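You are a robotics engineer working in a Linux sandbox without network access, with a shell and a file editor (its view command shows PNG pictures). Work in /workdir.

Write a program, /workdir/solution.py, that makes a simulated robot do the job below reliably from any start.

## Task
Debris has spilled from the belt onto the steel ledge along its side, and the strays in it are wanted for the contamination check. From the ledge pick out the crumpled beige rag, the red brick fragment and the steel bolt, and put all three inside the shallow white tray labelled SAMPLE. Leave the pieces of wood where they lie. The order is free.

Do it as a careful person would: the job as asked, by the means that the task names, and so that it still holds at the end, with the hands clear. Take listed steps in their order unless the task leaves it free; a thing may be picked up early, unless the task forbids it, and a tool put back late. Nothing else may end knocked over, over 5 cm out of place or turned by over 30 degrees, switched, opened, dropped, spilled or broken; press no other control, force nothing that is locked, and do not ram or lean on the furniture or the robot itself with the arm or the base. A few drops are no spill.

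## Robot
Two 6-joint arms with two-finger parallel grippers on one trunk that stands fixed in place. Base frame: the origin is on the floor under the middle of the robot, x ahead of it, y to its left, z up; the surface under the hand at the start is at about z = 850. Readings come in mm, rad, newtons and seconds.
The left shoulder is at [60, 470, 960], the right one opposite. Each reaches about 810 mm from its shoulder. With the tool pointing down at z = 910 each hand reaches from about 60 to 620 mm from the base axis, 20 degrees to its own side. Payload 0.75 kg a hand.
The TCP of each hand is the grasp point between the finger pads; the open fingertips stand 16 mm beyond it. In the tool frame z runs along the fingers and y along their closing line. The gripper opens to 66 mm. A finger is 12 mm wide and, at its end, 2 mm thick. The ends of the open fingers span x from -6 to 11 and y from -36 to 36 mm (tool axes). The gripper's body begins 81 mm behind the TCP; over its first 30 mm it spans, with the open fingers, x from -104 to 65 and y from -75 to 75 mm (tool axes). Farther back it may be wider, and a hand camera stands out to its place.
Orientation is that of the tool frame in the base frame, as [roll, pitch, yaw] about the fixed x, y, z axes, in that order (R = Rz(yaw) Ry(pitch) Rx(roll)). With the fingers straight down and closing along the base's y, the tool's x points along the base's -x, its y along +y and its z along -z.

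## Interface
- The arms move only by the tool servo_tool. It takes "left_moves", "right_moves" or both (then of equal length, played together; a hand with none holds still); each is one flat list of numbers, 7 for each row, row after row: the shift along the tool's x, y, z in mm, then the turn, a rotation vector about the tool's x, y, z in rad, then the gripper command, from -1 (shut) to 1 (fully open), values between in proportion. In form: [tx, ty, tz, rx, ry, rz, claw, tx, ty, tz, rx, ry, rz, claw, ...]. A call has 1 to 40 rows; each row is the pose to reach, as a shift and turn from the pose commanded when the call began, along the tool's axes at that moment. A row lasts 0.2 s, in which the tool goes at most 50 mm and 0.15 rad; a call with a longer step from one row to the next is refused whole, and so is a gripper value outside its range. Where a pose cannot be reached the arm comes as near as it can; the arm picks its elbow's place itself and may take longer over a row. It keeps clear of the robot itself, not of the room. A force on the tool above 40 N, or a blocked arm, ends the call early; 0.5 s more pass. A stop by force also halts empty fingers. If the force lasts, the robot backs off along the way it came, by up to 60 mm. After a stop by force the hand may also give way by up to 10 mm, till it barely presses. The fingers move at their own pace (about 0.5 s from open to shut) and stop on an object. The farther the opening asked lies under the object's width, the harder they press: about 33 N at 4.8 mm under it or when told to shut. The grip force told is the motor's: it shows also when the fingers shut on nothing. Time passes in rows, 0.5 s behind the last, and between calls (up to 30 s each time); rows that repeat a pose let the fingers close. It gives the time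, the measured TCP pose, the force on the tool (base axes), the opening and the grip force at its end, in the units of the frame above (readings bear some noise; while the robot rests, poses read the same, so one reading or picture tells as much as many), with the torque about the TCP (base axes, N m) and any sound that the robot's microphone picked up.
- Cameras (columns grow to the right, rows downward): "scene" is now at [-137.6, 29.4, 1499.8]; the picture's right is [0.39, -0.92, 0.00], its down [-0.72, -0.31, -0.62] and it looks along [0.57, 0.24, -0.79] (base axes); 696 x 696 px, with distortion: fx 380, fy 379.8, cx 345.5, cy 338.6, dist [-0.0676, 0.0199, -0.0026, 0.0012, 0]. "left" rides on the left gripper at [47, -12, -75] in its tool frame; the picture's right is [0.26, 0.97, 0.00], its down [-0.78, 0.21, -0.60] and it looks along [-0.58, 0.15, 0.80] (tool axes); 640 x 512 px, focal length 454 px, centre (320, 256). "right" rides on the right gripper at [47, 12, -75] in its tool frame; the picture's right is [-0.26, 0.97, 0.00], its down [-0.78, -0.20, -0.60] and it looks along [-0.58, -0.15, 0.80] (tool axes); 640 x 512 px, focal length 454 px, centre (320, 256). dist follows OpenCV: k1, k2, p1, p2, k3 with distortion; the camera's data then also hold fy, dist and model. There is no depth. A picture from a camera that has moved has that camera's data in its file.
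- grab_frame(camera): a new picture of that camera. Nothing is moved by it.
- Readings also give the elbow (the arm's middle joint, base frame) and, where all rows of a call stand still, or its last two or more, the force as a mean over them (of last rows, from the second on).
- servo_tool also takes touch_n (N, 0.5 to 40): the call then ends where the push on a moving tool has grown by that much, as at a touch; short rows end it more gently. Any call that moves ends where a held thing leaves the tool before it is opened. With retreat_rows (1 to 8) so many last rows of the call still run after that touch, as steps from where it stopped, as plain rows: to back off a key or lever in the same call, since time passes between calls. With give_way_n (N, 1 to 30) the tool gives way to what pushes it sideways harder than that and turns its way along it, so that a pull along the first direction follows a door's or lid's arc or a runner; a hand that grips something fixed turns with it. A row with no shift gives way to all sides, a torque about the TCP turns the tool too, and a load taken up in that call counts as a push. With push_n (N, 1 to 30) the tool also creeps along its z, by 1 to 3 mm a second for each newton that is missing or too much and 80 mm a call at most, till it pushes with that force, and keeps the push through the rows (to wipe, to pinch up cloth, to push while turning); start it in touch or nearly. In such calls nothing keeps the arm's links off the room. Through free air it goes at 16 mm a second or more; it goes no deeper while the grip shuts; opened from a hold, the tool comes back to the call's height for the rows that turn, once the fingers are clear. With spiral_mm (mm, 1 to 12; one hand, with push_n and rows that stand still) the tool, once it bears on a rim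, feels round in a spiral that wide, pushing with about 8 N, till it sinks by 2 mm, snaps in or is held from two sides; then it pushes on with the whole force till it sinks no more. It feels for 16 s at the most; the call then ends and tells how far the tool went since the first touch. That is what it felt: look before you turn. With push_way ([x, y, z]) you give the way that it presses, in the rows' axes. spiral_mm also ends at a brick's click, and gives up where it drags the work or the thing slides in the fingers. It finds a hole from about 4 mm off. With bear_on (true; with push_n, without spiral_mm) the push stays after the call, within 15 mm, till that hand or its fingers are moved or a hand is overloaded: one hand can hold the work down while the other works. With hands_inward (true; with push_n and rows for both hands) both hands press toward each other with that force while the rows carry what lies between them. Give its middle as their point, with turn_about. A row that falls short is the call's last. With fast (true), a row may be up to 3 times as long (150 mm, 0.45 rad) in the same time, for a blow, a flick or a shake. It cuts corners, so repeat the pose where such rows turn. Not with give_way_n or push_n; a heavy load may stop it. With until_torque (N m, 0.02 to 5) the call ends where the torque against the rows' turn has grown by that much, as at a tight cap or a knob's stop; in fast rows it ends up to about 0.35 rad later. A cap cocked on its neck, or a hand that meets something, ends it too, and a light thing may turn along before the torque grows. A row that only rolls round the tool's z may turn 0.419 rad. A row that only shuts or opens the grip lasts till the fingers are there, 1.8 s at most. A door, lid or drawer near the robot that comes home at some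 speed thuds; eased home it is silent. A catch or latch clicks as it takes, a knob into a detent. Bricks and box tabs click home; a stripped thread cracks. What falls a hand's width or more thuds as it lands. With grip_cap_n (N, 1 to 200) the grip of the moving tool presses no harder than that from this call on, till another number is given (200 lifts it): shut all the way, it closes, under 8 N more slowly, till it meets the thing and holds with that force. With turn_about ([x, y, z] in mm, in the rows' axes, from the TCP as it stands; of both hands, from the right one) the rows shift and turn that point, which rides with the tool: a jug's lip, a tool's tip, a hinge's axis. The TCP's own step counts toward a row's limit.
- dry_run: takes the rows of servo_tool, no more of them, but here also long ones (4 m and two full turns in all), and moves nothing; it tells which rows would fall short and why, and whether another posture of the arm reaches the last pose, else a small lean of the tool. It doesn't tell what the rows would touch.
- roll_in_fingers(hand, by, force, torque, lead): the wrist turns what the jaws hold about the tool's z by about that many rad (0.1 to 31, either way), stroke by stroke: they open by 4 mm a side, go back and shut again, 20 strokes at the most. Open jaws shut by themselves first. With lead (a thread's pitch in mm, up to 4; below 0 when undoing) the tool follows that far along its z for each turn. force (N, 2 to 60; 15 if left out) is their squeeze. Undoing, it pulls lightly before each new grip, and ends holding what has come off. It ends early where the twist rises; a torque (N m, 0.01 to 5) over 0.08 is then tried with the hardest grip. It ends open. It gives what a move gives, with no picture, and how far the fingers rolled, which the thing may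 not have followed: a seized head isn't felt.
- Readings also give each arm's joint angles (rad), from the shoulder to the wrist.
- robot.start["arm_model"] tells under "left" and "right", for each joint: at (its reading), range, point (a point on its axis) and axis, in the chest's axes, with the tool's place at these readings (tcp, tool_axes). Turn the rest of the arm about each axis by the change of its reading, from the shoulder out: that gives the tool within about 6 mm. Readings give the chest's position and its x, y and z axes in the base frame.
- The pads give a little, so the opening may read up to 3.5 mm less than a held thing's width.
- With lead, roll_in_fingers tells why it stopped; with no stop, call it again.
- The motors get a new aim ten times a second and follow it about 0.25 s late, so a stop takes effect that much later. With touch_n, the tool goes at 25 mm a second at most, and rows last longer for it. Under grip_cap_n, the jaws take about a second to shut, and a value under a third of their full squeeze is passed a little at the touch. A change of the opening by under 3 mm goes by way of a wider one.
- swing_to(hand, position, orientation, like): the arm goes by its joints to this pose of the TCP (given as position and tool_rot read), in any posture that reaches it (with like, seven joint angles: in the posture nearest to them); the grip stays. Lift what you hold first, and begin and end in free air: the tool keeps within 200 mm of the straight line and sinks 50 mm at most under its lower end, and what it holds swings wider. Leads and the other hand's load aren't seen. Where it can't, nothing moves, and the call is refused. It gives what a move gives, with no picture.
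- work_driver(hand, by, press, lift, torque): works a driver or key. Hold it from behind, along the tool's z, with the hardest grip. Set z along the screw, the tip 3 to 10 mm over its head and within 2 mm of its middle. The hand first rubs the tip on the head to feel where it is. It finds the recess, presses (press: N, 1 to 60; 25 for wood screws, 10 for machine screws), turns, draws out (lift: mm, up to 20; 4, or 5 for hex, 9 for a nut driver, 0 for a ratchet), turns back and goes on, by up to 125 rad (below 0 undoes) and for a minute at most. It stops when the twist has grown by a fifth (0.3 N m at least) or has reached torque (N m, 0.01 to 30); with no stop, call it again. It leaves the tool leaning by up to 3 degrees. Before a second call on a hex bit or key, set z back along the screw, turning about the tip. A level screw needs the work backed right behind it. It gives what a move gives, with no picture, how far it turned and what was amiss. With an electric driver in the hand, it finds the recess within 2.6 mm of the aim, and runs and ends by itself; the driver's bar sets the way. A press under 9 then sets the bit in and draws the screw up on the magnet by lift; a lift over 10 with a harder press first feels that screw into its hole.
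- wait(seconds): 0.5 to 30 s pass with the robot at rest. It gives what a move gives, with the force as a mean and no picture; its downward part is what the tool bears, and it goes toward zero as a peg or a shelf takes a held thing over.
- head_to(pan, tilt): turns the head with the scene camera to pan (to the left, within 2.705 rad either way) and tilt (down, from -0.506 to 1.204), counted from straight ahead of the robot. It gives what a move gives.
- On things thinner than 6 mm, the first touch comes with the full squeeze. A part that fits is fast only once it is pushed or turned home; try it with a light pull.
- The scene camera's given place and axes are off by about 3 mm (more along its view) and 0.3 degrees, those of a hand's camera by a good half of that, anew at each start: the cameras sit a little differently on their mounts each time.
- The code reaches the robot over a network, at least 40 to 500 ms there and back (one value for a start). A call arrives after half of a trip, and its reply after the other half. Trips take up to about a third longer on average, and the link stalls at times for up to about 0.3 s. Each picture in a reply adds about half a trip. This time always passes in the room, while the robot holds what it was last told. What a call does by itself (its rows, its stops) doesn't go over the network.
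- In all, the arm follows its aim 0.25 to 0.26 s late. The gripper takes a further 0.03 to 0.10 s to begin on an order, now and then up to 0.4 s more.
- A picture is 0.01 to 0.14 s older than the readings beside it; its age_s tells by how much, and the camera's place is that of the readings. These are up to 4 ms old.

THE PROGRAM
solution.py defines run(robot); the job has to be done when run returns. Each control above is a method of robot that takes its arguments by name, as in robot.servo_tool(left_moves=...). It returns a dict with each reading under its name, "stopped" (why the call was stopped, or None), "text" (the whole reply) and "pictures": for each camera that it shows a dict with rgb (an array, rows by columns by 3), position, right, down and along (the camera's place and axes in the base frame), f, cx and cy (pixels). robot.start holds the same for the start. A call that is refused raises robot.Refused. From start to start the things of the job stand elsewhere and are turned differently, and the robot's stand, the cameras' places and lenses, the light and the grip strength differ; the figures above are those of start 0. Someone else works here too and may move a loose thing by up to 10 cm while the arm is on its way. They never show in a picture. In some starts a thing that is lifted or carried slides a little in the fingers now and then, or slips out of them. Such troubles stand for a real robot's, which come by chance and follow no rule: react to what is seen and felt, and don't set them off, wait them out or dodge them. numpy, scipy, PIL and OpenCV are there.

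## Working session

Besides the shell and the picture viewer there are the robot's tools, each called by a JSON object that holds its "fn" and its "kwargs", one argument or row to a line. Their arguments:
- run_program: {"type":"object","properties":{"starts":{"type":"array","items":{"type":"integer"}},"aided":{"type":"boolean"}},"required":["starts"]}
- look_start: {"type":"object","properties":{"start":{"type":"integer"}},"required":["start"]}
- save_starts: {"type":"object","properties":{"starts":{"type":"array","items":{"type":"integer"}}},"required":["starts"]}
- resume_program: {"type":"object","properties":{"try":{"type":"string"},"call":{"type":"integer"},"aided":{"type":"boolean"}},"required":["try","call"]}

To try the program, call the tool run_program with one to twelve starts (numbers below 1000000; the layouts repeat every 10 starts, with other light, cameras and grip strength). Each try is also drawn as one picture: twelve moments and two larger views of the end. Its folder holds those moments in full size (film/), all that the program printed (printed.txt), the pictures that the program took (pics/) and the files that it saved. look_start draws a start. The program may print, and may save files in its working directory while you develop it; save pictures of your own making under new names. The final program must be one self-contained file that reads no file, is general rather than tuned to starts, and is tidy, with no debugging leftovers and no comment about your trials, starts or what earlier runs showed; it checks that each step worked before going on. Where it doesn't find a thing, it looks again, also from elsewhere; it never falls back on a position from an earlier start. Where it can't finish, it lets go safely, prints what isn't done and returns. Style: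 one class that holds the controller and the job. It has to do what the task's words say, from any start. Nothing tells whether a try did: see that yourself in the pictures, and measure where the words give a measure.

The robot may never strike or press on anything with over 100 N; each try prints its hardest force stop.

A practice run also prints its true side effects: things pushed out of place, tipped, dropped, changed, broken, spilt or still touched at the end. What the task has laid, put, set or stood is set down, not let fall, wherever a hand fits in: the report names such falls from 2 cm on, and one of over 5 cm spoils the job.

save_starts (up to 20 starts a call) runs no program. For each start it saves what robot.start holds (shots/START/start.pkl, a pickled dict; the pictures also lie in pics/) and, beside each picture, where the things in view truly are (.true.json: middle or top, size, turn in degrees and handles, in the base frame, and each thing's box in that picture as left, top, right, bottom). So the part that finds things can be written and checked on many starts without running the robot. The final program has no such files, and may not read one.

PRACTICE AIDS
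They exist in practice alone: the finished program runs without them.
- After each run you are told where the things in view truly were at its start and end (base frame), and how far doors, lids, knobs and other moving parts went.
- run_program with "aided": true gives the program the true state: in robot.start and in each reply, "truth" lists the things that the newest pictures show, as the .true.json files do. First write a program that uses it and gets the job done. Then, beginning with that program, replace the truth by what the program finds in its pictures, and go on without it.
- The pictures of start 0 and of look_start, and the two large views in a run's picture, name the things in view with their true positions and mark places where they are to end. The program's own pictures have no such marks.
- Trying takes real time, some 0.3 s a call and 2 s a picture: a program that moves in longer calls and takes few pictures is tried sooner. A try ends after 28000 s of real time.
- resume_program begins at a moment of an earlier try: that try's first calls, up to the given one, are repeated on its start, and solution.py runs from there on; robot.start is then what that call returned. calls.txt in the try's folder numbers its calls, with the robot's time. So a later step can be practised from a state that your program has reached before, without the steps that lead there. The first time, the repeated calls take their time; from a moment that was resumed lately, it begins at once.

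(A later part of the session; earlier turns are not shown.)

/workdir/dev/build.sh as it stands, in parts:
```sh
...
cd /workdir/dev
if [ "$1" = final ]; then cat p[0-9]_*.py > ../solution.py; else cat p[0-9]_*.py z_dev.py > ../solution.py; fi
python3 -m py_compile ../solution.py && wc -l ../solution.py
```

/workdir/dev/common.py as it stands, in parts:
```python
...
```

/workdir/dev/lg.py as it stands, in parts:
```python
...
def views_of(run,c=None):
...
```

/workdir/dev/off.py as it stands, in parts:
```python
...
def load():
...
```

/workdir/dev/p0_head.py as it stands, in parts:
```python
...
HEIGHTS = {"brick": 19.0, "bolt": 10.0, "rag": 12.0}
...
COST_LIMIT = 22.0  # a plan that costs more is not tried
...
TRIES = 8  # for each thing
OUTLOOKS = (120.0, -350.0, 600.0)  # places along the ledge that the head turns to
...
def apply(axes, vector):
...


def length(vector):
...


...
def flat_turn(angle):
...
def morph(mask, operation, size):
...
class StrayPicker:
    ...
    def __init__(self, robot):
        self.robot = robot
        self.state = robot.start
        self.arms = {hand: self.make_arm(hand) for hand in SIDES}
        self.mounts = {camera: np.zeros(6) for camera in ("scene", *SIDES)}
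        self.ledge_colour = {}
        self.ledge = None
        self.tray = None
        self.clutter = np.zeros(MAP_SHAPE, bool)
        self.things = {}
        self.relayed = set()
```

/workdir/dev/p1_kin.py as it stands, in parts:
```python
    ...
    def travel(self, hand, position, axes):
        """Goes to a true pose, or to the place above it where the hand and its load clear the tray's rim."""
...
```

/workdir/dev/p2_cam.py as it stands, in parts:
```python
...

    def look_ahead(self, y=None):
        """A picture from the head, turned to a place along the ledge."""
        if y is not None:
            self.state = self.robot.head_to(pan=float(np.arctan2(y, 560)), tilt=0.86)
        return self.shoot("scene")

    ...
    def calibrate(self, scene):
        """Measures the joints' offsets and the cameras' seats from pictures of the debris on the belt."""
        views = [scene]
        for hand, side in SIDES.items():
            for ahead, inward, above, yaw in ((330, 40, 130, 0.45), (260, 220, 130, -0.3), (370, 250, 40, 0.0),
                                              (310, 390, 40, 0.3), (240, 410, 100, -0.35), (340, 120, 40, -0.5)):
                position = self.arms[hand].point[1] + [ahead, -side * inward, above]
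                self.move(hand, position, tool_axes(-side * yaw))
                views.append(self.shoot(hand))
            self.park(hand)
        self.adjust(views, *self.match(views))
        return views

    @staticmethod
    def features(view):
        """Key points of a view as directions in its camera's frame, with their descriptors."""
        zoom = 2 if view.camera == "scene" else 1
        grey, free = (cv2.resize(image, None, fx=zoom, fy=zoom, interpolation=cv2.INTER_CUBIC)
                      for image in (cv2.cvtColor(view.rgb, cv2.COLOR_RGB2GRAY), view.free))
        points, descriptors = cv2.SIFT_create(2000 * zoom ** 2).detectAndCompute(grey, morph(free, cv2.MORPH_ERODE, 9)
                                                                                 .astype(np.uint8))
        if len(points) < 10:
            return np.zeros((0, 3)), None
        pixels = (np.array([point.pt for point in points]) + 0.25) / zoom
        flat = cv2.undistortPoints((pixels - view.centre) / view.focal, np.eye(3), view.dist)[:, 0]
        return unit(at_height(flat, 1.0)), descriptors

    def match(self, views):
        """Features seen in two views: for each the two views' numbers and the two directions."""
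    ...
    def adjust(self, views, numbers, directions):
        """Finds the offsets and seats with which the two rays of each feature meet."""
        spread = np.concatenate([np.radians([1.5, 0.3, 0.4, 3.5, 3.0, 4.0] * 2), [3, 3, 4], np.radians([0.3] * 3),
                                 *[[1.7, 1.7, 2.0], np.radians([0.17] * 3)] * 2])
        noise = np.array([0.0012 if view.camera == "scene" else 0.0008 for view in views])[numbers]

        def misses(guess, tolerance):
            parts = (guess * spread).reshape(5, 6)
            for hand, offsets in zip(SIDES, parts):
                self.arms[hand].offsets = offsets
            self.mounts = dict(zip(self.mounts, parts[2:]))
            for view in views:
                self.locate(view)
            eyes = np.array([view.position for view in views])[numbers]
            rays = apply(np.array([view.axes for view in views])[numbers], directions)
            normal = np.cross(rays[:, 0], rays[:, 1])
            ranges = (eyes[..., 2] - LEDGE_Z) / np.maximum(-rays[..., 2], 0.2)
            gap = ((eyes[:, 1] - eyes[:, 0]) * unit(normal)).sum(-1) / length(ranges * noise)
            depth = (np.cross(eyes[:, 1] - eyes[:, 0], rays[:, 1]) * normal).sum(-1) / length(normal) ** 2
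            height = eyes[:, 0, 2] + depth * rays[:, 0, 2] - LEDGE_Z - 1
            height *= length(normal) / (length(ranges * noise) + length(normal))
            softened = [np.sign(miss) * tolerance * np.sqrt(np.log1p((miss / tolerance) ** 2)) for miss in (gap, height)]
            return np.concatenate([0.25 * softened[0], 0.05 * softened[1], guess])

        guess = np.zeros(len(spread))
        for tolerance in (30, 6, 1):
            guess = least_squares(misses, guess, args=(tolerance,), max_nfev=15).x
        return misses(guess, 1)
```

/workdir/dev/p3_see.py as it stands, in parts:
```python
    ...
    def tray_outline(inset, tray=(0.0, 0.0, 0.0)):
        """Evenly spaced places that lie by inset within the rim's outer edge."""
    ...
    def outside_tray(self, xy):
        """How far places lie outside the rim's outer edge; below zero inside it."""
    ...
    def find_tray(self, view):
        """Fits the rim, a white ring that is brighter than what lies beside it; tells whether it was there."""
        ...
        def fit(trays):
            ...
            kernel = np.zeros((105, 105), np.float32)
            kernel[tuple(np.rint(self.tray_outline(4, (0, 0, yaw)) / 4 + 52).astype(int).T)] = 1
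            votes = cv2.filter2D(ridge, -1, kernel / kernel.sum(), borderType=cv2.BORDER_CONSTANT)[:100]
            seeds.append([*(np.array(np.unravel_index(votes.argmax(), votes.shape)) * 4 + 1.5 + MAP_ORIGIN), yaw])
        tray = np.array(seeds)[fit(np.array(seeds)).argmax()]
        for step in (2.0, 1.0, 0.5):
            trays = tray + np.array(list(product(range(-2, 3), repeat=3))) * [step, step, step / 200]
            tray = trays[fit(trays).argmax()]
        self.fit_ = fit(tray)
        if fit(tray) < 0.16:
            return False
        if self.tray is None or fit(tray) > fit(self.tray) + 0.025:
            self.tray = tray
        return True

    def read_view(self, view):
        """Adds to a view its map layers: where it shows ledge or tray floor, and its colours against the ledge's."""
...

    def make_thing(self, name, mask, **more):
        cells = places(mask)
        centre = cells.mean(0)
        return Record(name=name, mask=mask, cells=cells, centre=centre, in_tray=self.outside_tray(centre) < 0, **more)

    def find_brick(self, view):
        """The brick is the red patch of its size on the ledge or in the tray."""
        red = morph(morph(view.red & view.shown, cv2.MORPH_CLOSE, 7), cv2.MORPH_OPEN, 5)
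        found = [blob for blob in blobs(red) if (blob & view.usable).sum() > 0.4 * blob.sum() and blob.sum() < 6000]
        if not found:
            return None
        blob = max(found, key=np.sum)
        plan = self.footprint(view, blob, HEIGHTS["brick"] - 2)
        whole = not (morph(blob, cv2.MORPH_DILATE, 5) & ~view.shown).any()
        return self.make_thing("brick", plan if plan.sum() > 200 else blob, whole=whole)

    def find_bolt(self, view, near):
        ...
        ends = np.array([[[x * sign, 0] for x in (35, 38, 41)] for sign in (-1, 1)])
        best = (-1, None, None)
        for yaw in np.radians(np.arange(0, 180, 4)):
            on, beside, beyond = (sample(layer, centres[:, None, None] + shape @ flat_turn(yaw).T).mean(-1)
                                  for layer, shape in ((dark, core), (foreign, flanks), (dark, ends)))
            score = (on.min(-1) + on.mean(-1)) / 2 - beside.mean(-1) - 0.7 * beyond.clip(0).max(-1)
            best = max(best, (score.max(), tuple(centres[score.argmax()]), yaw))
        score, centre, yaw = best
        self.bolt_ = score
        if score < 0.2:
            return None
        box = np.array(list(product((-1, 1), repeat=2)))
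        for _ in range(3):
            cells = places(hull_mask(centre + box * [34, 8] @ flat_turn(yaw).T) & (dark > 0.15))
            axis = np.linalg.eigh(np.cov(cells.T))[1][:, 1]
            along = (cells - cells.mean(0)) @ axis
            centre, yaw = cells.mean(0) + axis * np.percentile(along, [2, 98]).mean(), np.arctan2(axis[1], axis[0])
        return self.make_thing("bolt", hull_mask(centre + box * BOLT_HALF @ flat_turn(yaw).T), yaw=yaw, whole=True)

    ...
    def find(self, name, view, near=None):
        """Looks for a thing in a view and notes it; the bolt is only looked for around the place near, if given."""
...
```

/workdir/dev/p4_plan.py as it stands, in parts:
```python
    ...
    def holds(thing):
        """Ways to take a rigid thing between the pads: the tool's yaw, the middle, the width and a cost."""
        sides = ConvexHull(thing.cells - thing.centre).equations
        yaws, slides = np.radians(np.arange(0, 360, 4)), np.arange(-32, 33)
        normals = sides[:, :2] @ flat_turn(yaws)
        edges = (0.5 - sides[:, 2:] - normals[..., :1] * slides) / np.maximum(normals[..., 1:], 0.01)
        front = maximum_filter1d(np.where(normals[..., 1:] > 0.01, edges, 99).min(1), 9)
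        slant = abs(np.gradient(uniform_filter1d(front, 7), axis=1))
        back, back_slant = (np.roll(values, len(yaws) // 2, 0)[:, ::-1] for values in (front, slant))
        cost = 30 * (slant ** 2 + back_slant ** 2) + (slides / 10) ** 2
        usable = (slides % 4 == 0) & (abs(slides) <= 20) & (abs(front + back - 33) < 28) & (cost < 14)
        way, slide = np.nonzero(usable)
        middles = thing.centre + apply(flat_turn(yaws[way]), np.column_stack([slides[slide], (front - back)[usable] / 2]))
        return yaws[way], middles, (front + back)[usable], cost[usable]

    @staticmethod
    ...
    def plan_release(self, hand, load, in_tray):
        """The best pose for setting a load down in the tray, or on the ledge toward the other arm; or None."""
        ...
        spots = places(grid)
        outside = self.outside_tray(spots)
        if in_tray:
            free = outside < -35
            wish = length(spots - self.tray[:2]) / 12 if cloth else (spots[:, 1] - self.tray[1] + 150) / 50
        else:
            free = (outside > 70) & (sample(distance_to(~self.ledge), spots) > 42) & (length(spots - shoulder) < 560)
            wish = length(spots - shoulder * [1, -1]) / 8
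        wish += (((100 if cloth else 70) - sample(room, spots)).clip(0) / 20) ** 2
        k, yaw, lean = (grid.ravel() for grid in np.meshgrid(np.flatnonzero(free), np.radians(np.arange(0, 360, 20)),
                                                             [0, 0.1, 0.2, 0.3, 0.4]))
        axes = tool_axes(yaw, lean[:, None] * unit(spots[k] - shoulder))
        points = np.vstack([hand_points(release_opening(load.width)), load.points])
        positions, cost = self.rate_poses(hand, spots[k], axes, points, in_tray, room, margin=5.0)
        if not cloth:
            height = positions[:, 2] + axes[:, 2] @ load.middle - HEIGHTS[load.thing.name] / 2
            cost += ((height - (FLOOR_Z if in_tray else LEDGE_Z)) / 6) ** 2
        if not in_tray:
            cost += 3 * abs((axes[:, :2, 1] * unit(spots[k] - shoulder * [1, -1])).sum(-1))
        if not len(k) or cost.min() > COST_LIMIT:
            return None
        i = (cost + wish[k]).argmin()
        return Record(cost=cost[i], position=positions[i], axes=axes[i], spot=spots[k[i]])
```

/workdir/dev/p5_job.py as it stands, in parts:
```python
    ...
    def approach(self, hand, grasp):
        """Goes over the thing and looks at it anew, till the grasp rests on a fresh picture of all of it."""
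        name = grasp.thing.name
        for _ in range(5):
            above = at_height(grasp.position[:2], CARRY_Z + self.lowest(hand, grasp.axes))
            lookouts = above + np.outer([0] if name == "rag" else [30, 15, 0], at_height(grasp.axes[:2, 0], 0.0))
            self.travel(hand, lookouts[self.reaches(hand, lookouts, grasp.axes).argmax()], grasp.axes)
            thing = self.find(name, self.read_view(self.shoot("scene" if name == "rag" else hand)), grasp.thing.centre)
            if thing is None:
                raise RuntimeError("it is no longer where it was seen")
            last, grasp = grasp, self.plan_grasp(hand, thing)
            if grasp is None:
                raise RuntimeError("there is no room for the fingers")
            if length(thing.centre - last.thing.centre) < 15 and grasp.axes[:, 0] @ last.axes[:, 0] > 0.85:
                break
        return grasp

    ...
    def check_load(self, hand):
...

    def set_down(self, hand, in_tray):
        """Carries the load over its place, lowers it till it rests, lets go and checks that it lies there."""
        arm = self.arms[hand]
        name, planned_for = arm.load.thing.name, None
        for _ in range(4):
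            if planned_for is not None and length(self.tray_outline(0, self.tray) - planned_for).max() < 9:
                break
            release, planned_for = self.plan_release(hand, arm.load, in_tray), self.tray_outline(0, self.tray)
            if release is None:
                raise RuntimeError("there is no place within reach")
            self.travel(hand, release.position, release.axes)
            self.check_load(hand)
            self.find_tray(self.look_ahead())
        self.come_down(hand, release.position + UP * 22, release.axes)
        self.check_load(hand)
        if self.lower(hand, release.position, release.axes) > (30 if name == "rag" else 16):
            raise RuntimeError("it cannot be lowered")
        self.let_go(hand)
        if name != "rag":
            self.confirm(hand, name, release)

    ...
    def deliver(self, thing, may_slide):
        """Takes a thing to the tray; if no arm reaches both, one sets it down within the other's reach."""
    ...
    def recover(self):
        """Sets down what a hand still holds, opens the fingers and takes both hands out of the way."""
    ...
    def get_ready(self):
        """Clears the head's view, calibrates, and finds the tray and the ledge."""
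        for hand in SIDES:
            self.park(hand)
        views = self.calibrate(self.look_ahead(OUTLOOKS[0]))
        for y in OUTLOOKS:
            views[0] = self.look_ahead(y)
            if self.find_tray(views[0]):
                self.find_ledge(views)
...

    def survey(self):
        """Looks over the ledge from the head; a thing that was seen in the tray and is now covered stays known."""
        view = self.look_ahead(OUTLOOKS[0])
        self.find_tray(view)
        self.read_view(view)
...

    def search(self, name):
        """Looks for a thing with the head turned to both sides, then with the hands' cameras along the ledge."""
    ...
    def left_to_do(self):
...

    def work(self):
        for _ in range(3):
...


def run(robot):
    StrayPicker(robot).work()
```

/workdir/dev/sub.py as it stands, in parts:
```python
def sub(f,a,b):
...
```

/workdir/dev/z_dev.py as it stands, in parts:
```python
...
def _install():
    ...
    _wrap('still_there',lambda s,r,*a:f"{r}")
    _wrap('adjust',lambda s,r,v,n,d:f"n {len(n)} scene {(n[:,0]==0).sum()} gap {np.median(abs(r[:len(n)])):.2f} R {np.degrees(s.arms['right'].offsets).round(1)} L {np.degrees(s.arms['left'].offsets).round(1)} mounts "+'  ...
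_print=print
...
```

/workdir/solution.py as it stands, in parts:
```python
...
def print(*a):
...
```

```bash
cd /workdir/dev; cat tr.py lg.py off.py; grep -v ' move ' ../runs/011_start12/trace.txt | cut -c1-200
```

```text
import pickle,sys,numpy as np
def moves(run,names=('sample tray','brick fragment','steel bolt','rag','pine sample','chipboard sample','weathered wood sample')):
    st,log=pickle.load(open(f'/workdir/runs/{run}/log.pkl','rb')); last={}
    for k,(n,kw,y) in enumerate(log):
        if isinstance(y,dict) and n=='grab_frame':
            for t in y.get('truth',[]):
                if t['name'] in names:
                    p=np.array(t['centre'])
                    if t['name'] in last and abs(p-last[t['name']][1]).max()>1.5: print('  ',last[t['name']][0],'->',k+1,t['name'],last[t['name']][1],p,t.get('yaw'),t.get('tilt'))
                    last[t['name']]=(k+1,p)
if __name__=='__main__':
    for r in sys.argv[1:]: print(r); moves(r)
from off import *
def load_run(run):
    st,log=pickle.load(open(f'/workdir/runs/{run}/log.pkl','rb'))
    for n,kw,y in log:
        if isinstance(y,dict) and y.get('pictures'):
            for p in y['pictures'].values(): p['rgb']=cv2.imdecode(p['rgb'],1)
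    return st,log
np.set_printoptions(suppress=True,linewidth=220,precision=2)
def views_of(run,c=None):
    st,log=load_run(run); c=c or picker(st); V=[]
    for k,(n,kw,y) in enumerate(log):
        if not isinstance(y,dict): continue
        if n=='grab_frame':
            v=c.make_view(kw['camera'],y['pictures'][kw['camera']]); v.call=k+1; v.truth={t['name']:t for t in y.get('truth',[])} if isinstance(y.get('truth'),list) else y.get('truth'); v.state=c.state; V.append(v)
        else: c.state=y
    return c,V
from common import *
import types,glob,time
def load():
    m=types.ModuleType('m'); exec(compile(''.join(open(f).read() for f in sorted(glob.glob('/workdir/dev/p[0-9]_*.py'))),'main','exec'),m.__dict__); return m
M=load()
def picker(st): return M.StrayPicker(types.SimpleNamespace(start=st))
[40 90s] adjust n 1463 scene 406 gap 0.09 R [ 1.3 -0.   0.1 -2.7 -2.   0.4] L [ 0.1  0.  -0.2 -1.6 -0.4  0.3] mounts [-0.  -1.4  1.3] [-0.1  0.1  0.7] [-0.9  0.1  0.2]
[42 102s] find_tray True [367.5, 152.0, 1.68] fit 0.53
[42 102s] find_ledge [221 511] [219 509] [217 507]
[44 109s] find_tray True [367.5, 152.0, 1.68] fit 0.53
[44 109s] find brick scene [256.1 -93.5] n2245 in False
[44 109s] find bolt scene [403.8 -66.3] n522 in False score 0.54
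[44 109s] find rag scene [364.4 440.1] n24498 in False
[44 109s] plan_grasp right c4.0 p[263. -92. 867.] lean 5 ytilt 1 roll 0.5 op 66.0 w 50 off [0. 0.]
[44 109s] plan_release right c9.3 p[343.  42. 877.] lean 11 ytilt 7 roll 2.5
[44 109s] plan_grasp left c15.2 p[241. -93. 873.] lean 14 ytilt -11 roll 1.5 op 61 w 41 off [0. 0.]
[44 109s] plan_release left c1.0 p[359.  61. 883.] lean 6 ytilt 1 roll -0.1
[45 117s] grip right 66 -> 65.8 at [ 297.5 -473.9 1106.3]
[48 126s] find brick right [254.6 -96.5] n2500 in False
[48 126s] plan_grasp right c4.4 p[259. -95. 869.] lean 5 ytilt 5 roll 1.0 op 66.0 w 50 off [0. 0.]
[50 131s] find brick right [255.  -96.7] n2462 in False
[50 131s] plan_grasp right c3.9 p[257. -96. 870.] lean 9 ytilt 6 roll 1.0 op 66.0 w 49 off [0. 0.]
[51 134s] grip right 66 -> 65.8 at [228.8 -94.4 971.3]
[58 146s] still_there True
[67 163s] lower right left 1.0 at [257.4 -96.  871.4]
[68 165s] grip right 0 -> 50.7 at [257.2 -96.1 871.4]
[69 168s] plan_release right c8.0 p[358.  56. 884.] lean 17 ytilt 11 roll 2.4
[72 178s] find_tray True [367.5, 152.0, 1.68] fit 0.46
[86 206s] lower right left -2.3 at [357.2  55.7 881.6]
[87 208s] grip right 66 -> 65.8 at [357.1  55.3 881.4]
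[89 212s] grip right 66 -> 65.8 at [356.7  55.3 980.8]
[90 212s] find brick right [358.9  63.4] n2619 in True
[97 232s] find_tray True [367.5, 152.0, 1.68] fit 0.54
[97 232s] find brick scene [364.7  67.5] n2228 in True
[97 232s] find bolt scene [404.  -66.3] n508 in False score 0.54
[97 232s] find rag scene [364.5 440.2] n24470 in False
[97 232s] plan_grasp right c2.2 p[401. -72. 869.] lean 9 ytilt 6 roll -0.1 op 34 w 10 off [0. 0.]
[97 232s] plan_release right c13.5 p[314.  44. 879.] lean 6 ytilt -5 roll -2.0
[97 232s] plan_grasp left None
[98 238s] grip right 66 -> 65.8 at [ 298.2 -473.  1104.2]
[101 246s] find bolt right [403.5 -69.5] n568 in False score 0.48
[101 246s] plan_grasp right c2.0 p[401. -74. 867.] lean 5 ytilt 3 roll -0.1 op 34 w 11 off [0. 0.]
[102 249s] grip right 34 -> 33.5 at [383.8 -92.8 971.4]
[109 262s] still_there True
[116 275s] lower right left 1.1 at [401.8 -74.8 868.6]
[117 277s] grip right 0 -> 6.6 at [401.1 -75.6 868.4]
[118 280s] plan_release right c0.9 p[ 270. -105.  870.] lean 0 ytilt 0 roll -0.7
[122 291s] find_tray True [367.5, 152.0, 1.68] fit 0.49
[137 320s] lower right left -2.4 at [ 270.  -104.4  867.6]
[138 321s] grip right 27 -> 26.9 at [ 269.6 -105.9  867.5]
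[140 326s] grip right 66 -> 65.6 at [ 269.3 -105.7  971.6]
[141 326s] find bolt right [267.5 -99.5] n580 in False score 0.53
[146 338s] find_tray True [367.5, 152.0, 1.68] fit 0.54
[146 338s] find brick scene [364.8  67.4] n2229 in True
[146 338s] find bolt scene [268.3 -96.9] n554 in False score 0.56
[146 338s] find rag scene [364.6 439.9] n24506 in False
[146 338s] plan_grasp right c1.2 p[268. -97. 866.] lean 0 ytilt 0 roll -0.7 op 34 w 11 off [0. 0.]
[146 338s] plan_release right None
[146 338s] plan_grasp left c6.6 p[260. -92. 869.] lean 14 ytilt 6 roll 0.0 op 34 w 12 off [-4.7 -1.6]
[146 338s] plan_release left c0.6 p[404. 151. 877.] lean 6 ytilt -0 roll 0.0
[147 344s] grip left 66 -> 65.8 at [ 291.9  474.9 1108. ]
[151 356s] find bolt left [268.5 -96.5] n584 in False score 0.57
[151 356s] plan_grasp left c6.5 p[260. -91. 869.] lean 14 ytilt 6 roll 0.0 op 34 w 12 off [-4.7 -1.6]
[152 359s] grip left 34 -> 34.1 at [251.  -67.2 971.6]
[159 372s] still_there True
[166 386s] lower left left -0.1 at [260.3 -92.  869.4]
[167 387s] grip left 0 -> 6.4 at [259.2 -92.2 869. ]
[168 390s] plan_release left c0.6 p[404. 151. 878.] lean 6 ytilt -0 roll 0.0
[171 398s] find_tray True [367.5, 152.0, 1.68] fit 0.49
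[187 429s] lower left left -3.9 at [404.9 151.  873.9]
[188 431s] grip left 28 -> 27.8 at [404.3 151.1 873.8]
[190 435s] grip left 66 -> 65.9 at [406.3 150.9 973.7]
[191 435s] find bolt left [416.2 141.8] n529 in True score 0.50
[196 446s] find_tray True [367.5, 152.0, 1.68] fit 0.54
[196 446s] find brick scene [364.7  67.4] n2250 in True
[196 446s] find bolt scene [414.5 147.8] n549 in True score 0.57
[196 446s] find rag scene [364.5 440. ] n24526 in False
[196 446s] plan_grasp right None
[196 446s] plan_grasp left c0.1 p[360. 444. 866.] lean 0 ytilt 0 roll 0.1 op 66.0 w 5 off [0. 0.]
[196 446s] plan_release left c1.4 p[315. 165. 873.] lean 0 ytilt 0 roll -1.9
[197 452s] grip left 66 -> 65.9 at [ 293.3  474.2 1104.4]
[199 455s] find rag scene [366.3 437.1] n22908 in False
[199 455s] plan_grasp left c0.1 p[372. 432. 866.] lean 0 ytilt 0 roll 0.1 op 66.0 w 5 off [0. 0.]
[200 458s] grip left 66 -> 65.9 at [358.6 443.6 967.6]
[206 467s] still_there True
[219 492s] lower left left 2.1 at [374.7 431.7 868.3]
[220 498s] grip left 0 -> 4.4 at [374.3 431.5 868.3]
[222 505s] plan_release left c1.3 p[315. 165. 873.] lean 0 ytilt 0 roll 0.9
[225 513s] find_tray True [367.5, 152.0, 1.68] fit 0.44
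[240 543s] lower left left 1.2 at [315.7 165.7 874.6]
[241 546s] grip left 66 -> 65.9 at [315.8 165.4 875.1]
[248 561s] find_tray True [367.5, 152.0, 1.68] fit 0.57
[248 561s] find brick scene [364.7  67.5] n2239 in True
[248 561s] find bolt scene [414.  147.8] n557 in True score 0.57
[248 561s] find rag scene [330.1 178.2] n6521 in True
>> The brick, the bolt and the rag are in the tray.
```

```bash
cd /workdir/runs/011_start12; ls; ls film | head -20; ls pics | tail -5; cat printed.txt; ls ..; ls /workdir
```

```text
calls.txt
film
film.png
log.pkl
pics
printed.txt
solution.py
trace.txt
00_0s.png
01_40s.png
02_66s.png
03_109s.png
04_151s.png
05_179s.png
06_246s.png
07_291s.png
08_396s.png
09_468s.png
10_513s.png
11_562s.png
243_scene.png
263_scene.json
263_scene.png
287_scene.json
287_scene.png
The brick, the bolt and the rag are in the tray.
002_start0
003_start4
003_start6
004_start0
007_start1
008_start1
009_start0
009_start3
009_start4
009_start6
010_start3
010_start4
010_start6
011_start10
011_start11
011_start12
011_start15
011_start17
011_start18
011_start19
__pycache__
dev
pics
runs
shots
solution.py
start0
```

View /workdir/runs/011_start12/film.png

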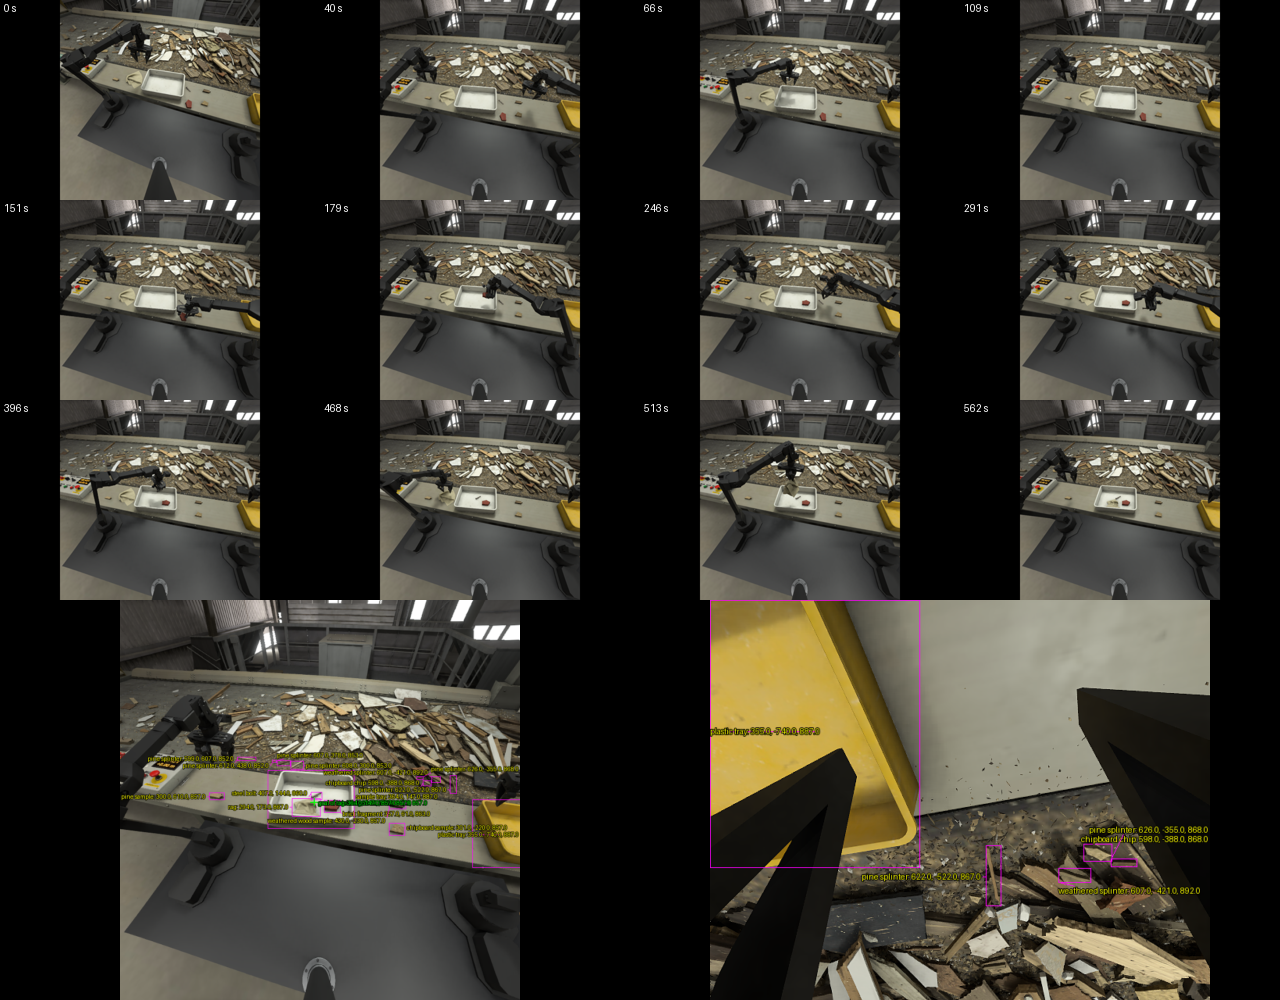

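```bash
cd /workdir; grep -h adjust runs/*/trace.txt | cut -c1-60; python3 -c "import scipy, numpy, cv2, sys; print(scipy.__version__, numpy.__version__, cv2.__version__, sys.version)"; awk 'length>120{print FILENAME": "FNR": "length}' dev/p[0-9]_*.py; python3 -m pyflakes solution.py 2>&1 | head; cat dev/sub.py
```

```text
[36 64s] adjust n 1797 scene 551 gap 0.20 R [-1.9  0.1 -0.4 
[40 77s] adjust n 1786 scene 523 gap 0.09 R [-0.7  0.1 -0.3 
[41 78s] adjust n 1714 scene 469 gap 0.10 R [-1.1  0.2 -0.3 
[40 81s] adjust n 1401 scene 250 gap 0.10 R [-1.2  0.1 -0.2 
[41 89s] adjust n 1584 scene 457 gap 0.10 R [ 2.   0.2  0.  
[41 78s] adjust n 1716 scene 456 gap 0.10 R [-1.1  0.1 -0.4 
[40 81s] adjust n 1371 scene 267 gap 0.08 R [-1.2  0.  -0.2 
[41 90s] adjust n 1586 scene 448 gap 0.10 R [ 1.9  0.2 -0.  
[41 83s] adjust n 1519 scene 395 gap 0.12 R [-0.7  0.1 -0.3 
[43 99s] adjust n 1459 scene 389 gap 0.10 R [-1.8  0.  -0.1 
[40 90s] adjust n 1463 scene 406 gap 0.09 R [ 1.3 -0.   0.1 
[40 79s] adjust n 1626 scene 366 gap 0.09 R [-0.9 -0.  -0.1 
[40 78s] adjust n 1589 scene 280 gap 0.08 R [-0.1 -0.  -0.  
[41 84s] adjust n 1759 scene 452 gap 0.09 R [ 0.1  0.  -0.1 
[42 87s] adjust n 1311 scene 426 gap 0.09 R [ 0.8  0.  -0.  
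1.16.1 2.3.5 4.12.0 3.13.15 (main, Aug  5 2026, 12:25:43) [GCC 15.3.0]
dev/p2_cam.py: 155: 121
dev/p4_plan.py: 39: 122
dev/p5_job.py: 214: 122
python3.13: No module named pyflakes
def sub(f,a,b):
    s=open(f).read(); assert s.count(a)==1,(f,s.count(a),a); open(f,'w').write(s.replace(a,b))
```

```bash
cd /workdir/dev; mkdir -p ../backup && cp p[0-9]_*.py z_dev.py ../backup/ && python3 - <<'E'
from sub import sub
sub('p3_see.py',"        self.fit_ = fit(tray)\n","")
sub('p3_see.py',"        self.bolt_ = score\n","")
sub('p3_see.py',"def make_thing(self, name, mask, **more):","def make_thing(self, name, mask):")
sub('p3_see.py',"in_tray=self.outside_tray(centre) < 0, **more)","in_tray=self.outside_tray(centre) < 0)")
sub('p3_see.py',"""        whole = not (morph(blob, cv2.MORPH_DILATE, 5) & ~view.shown).any()
        return self.make_thing("brick", plan if plan.sum() > 200 else blob, whole=whole)""","""        return self.make_thing("brick", plan if plan.sum() > 200 else blob)""")
sub('p3_see.py',"@ flat_turn(yaw).T), yaw=yaw, whole=True)","@ flat_turn(yaw).T))")
sub('p0_head.py',"        self.ledge_colour = {}\n","        self.outlook = None\n        self.ledge_colour = {}\n")
sub('p2_cam.py','''    def look_ahead(self, y=None):
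        """A picture from the head, turned to a place along the ledge."""
        if y is not None:
            self.state = self.robot.head_to(pan=float(np.arctan2(y, 560)), tilt=0.86)
''','''    def look_ahead(self, y=OUTLOOKS[0]):
        """A picture from the head, turned to a place along the ledge."""
        if y != self.outlook:
            self.state = self.robot.head_to(pan=float(np.arctan2(y, 560)), tilt=0.86)
            self.outlook = y
''')
sub('p2_cam.py','''        self.adjust(views, *self.match(views))
        return views
''','''        numbers, directions = self.match(views)
        if len(numbers) < 200 or self.adjust(views, numbers, directions) > 2:
            raise RuntimeError("the cameras' pictures do not agree")
        return views
''')
sub('p2_cam.py','''"""Finds the offsets and seats with which the two rays of each feature meet."""''','''"""Finds the offsets and seats with which the rays of each feature meet; returns their usual miss in pixels."""''')
sub('p2_cam.py','''            softened = [np.sign(miss) * tolerance * np.sqrt(np.log1p((miss / tolerance) ** 2)) for miss in (gap, height)]
            return np.concatenate([0.25 * softened[0], 0.05 * softened[1], guess])
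''','''            return np.array([gap, height])

        def costs(guess, tolerance):
            miss = misses(guess)
            softened = np.sign(miss) * tolerance * np.sqrt(np.log1p((miss / tolerance) ** 2))
            return np.concatenate([0.25 * softened[0], 0.05 * softened[1], guess])
''')
sub('p2_cam.py',"def misses(guess, tolerance):","def misses(guess):")
sub('p2_cam.py','''least_squares(misses, guess, args=(tolerance,), max_nfev=15).x
        return misses(guess, 1)''','''least_squares(costs, guess, args=(tolerance,), max_nfev=15).x
        return np.median(abs(misses(guess)[0]))''')
sub('p2_cam.py','''meet; returns their usual miss in pixels."""''','''meet; returns their miss over the noise."""''')
sub('p2_cam.py','''        points, descriptors = cv2.SIFT_create(2000 * zoom ** 2).detectAndCompute(grey, morph(free, cv2.MORPH_ERODE, 9)
                                                                                 .astype(np.uint8))
''','''        free = morph(free, cv2.MORPH_ERODE, 9).astype(np.uint8)
        points, descriptors = cv2.SIFT_create(2000 * zoom ** 2).detectAndCompute(grey, free)
''')
sub('p4_plan.py','''        middles = thing.centre + apply(flat_turn(yaws[way]), np.column_stack([slides[slide], (front - back)[usable] / 2]))
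        return yaws[way], middles, (front + back)[usable], cost[usable]
''','''        shifts = apply(flat_turn(yaws[way]), np.column_stack([slides[slide], (front - back)[usable] / 2]))
        return yaws[way], thing.centre + shifts, (front + back)[usable], cost[usable]
''')
sub('p4_plan.py','''        wish += (((100 if cloth''','''        if not free.any():
            return None
        wish += (((100 if cloth''')
sub('p4_plan.py',"if not len(k) or cost.min() > COST_LIMIT:","if cost.min() > COST_LIMIT:")
sub('p5_job.py','''    def set_down(self, hand, in_tray):
        """Carries the load over its place, lowers it till it rests, lets go and checks that it lies there."""
        arm = self.arms[hand]
        name, planned_for = arm.load.thing.name, None
        for _ in range(4):
            if planned_for is not None and length(self.tray_outline(0, self.tray) - planned_for).max() < 9:
                break
            release, planned_for = self.plan_release(hand, arm.load, in_tray), self.tray_outline(0, self.tray)
            if release is None:
                raise RuntimeError("there is no place within reach")
            self.travel(hand, release.position, release.axes)
            self.check_load(hand)
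            self.find_tray(self.look_ahead())
        self.come_down''','''    def carry(self, hand, in_tray):
        """Takes the load over a free place, and anew if the tray has been moved meanwhile; returns the release."""
        for _ in range(4):
            release, tray = self.plan_release(hand, self.arms[hand].load, in_tray), self.tray
            if release is None:
                raise RuntimeError("there is no place within reach")
            self.travel(hand, release.position, release.axes)
            self.check_load(hand)
            view = self.look_ahead()
            self.find_tray(view)
            if abs(self.outside_tray(self.tray_outline(0, tray))).max() < 9:
                return release
            self.read_view(view)
            for thing in [thing for thing in self.things.values() if thing.in_tray]:
                self.find(thing.name, view, thing.centre + self.tray[:2] - tray[:2])
        raise RuntimeError("the tray does not stay in its place")

    def set_down(self, hand, in_tray):
        """Carries the load over its place, lowers it till it rests, lets go and checks that it lies there."""
        name = self.arms[hand].load.thing.name
        release = self.carry(hand, in_tray)
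        self.come_down''')
sub('p5_job.py','''"""Goes over the thing and looks at it anew, till the grasp rests on a fresh picture of all of it."""''','''"""Goes over the thing and looks at it anew, till the grasp rests on a fresh picture from close by."""''')
sub('p5_job.py',"self.calibrate(self.look_ahead(OUTLOOKS[0]))","self.calibrate(self.look_ahead())")
sub('p5_job.py',"view = self.look_ahead(OUTLOOKS[0])\n","view = self.look_ahead()\n")
s=open('p5_job.py').read()
i=s.index("    def work(self):"); j=s.index("def run(robot):")
s=s[:i]+'''    def fetch(self, name, may_slide):
        if name not in self.things:
            self.search(name)
        if not self.things[name].in_tray:
            self.deliver(self.things[name], may_slide)

    def attempt(self, title, step, *arguments):
        """Does a step, reports any trouble, and leaves the hands empty and out of the way."""
        try:
            step(*arguments)
        except (RuntimeError, self.robot.Refused) as trouble:
            print(f"{title}: {trouble}")
        self.recover()

    def work(self):
        for _ in range(3):
            if self.ledge is None:
                self.attempt("Getting ready", self.get_ready)
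        tries = dict.fromkeys(HEIGHTS, 0)
        while self.ledge is not None:
            self.attempt("Looking round", self.survey)
            waiting = [name for name in self.left_to_do() if tries[name] < TRIES]
            if not waiting:
                break
            name = min(waiting, key=lambda each: tries[each] // 4)
            tries[name] += 1
            self.attempt(f"The {name}", self.fetch, name, tries[name] % 3 != 0)
        missing = ", ".join(self.left_to_do())
        print(f"Not in the tray: {missing}" if missing else "The brick, the bolt and the rag are in the tray.")


'''+s[j:]
open('p5_job.py','w').write(s)
sub('z_dev.py',"gap {np.median(abs(r[:len(n)])):.2f}","gap {r:.2f}")
E
awk 'length>120{print FILENAME": "FNR": "length}' p[0-9]_*.py; ./build.sh; cat t_cal2.py
```

```text
1085 ../solution.py
from lg import *
src=''.join(open(f).read() for f in sorted(glob.glob('/workdir/dev/p[0-9]_*.py')))
c,V=views_of('007_start1')
cal=V[:13]; n,d=c.match(cal)
def ev(c):
    for v in V: c.locate(v)
    c.find_tray(V[13]); c.find_ledge([V[13]]+cal[1:]); out=f'   tray {c.tray[:2]-[324,149]} ledge {c.ledge_x}'
    for v in V:
        if v.call in (40,78,130,134,137,172,180,206,210): 
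            t=np.array(v.truth['steel bolt']['centre'][:2])
            th=c.find('bolt',c.read_view(v),t); out+=f' {v.camera[0]}{(th.centre-t).round()}'
    print(out)
for w,h in (('0.5','0.1'),('0.15','0.03'),('0.05','0.01'),('0.02','0.004')):
    m=types.ModuleType('m'); exec(src.replace('0.1 * softened[1]',h+' * softened[1]').replace('0.5 * softened[0]',w+' * softened[0]'),m.__dict__)
    r=m.StrayPicker.adjust(c,cal,n,d)
    print(w,'gap',np.median(abs(r[:len(n)]))/float(w),'R',np.degrees(c.arms['right'].offsets).round(1),'L',np.degrees(c.arms['left'].offsets).round(1),[ (x[:3].round(1).tolist(),np.degrees(x[3:]).round(2).tolist()) for x in c.mounts.values()])
    ev(c)
```

```bash
cd /workdir/dev; python3 - <<'E'
from lg import *
c,V=views_of('011_start12')
cal=V[:13]; n,d=c.match(cal)
print(len(n), c.adjust(cal,n,d), np.degrees(c.arms['right'].offsets).round(1), np.degrees(c.arms['left'].offsets).round(1))
E
```

```text
1463 0.37659462422844253 [ 1.3 -0.   0.1 -2.7 -2.   0.4] [ 0.1  0.  -0.2 -1.6 -0.4  0.3]
```

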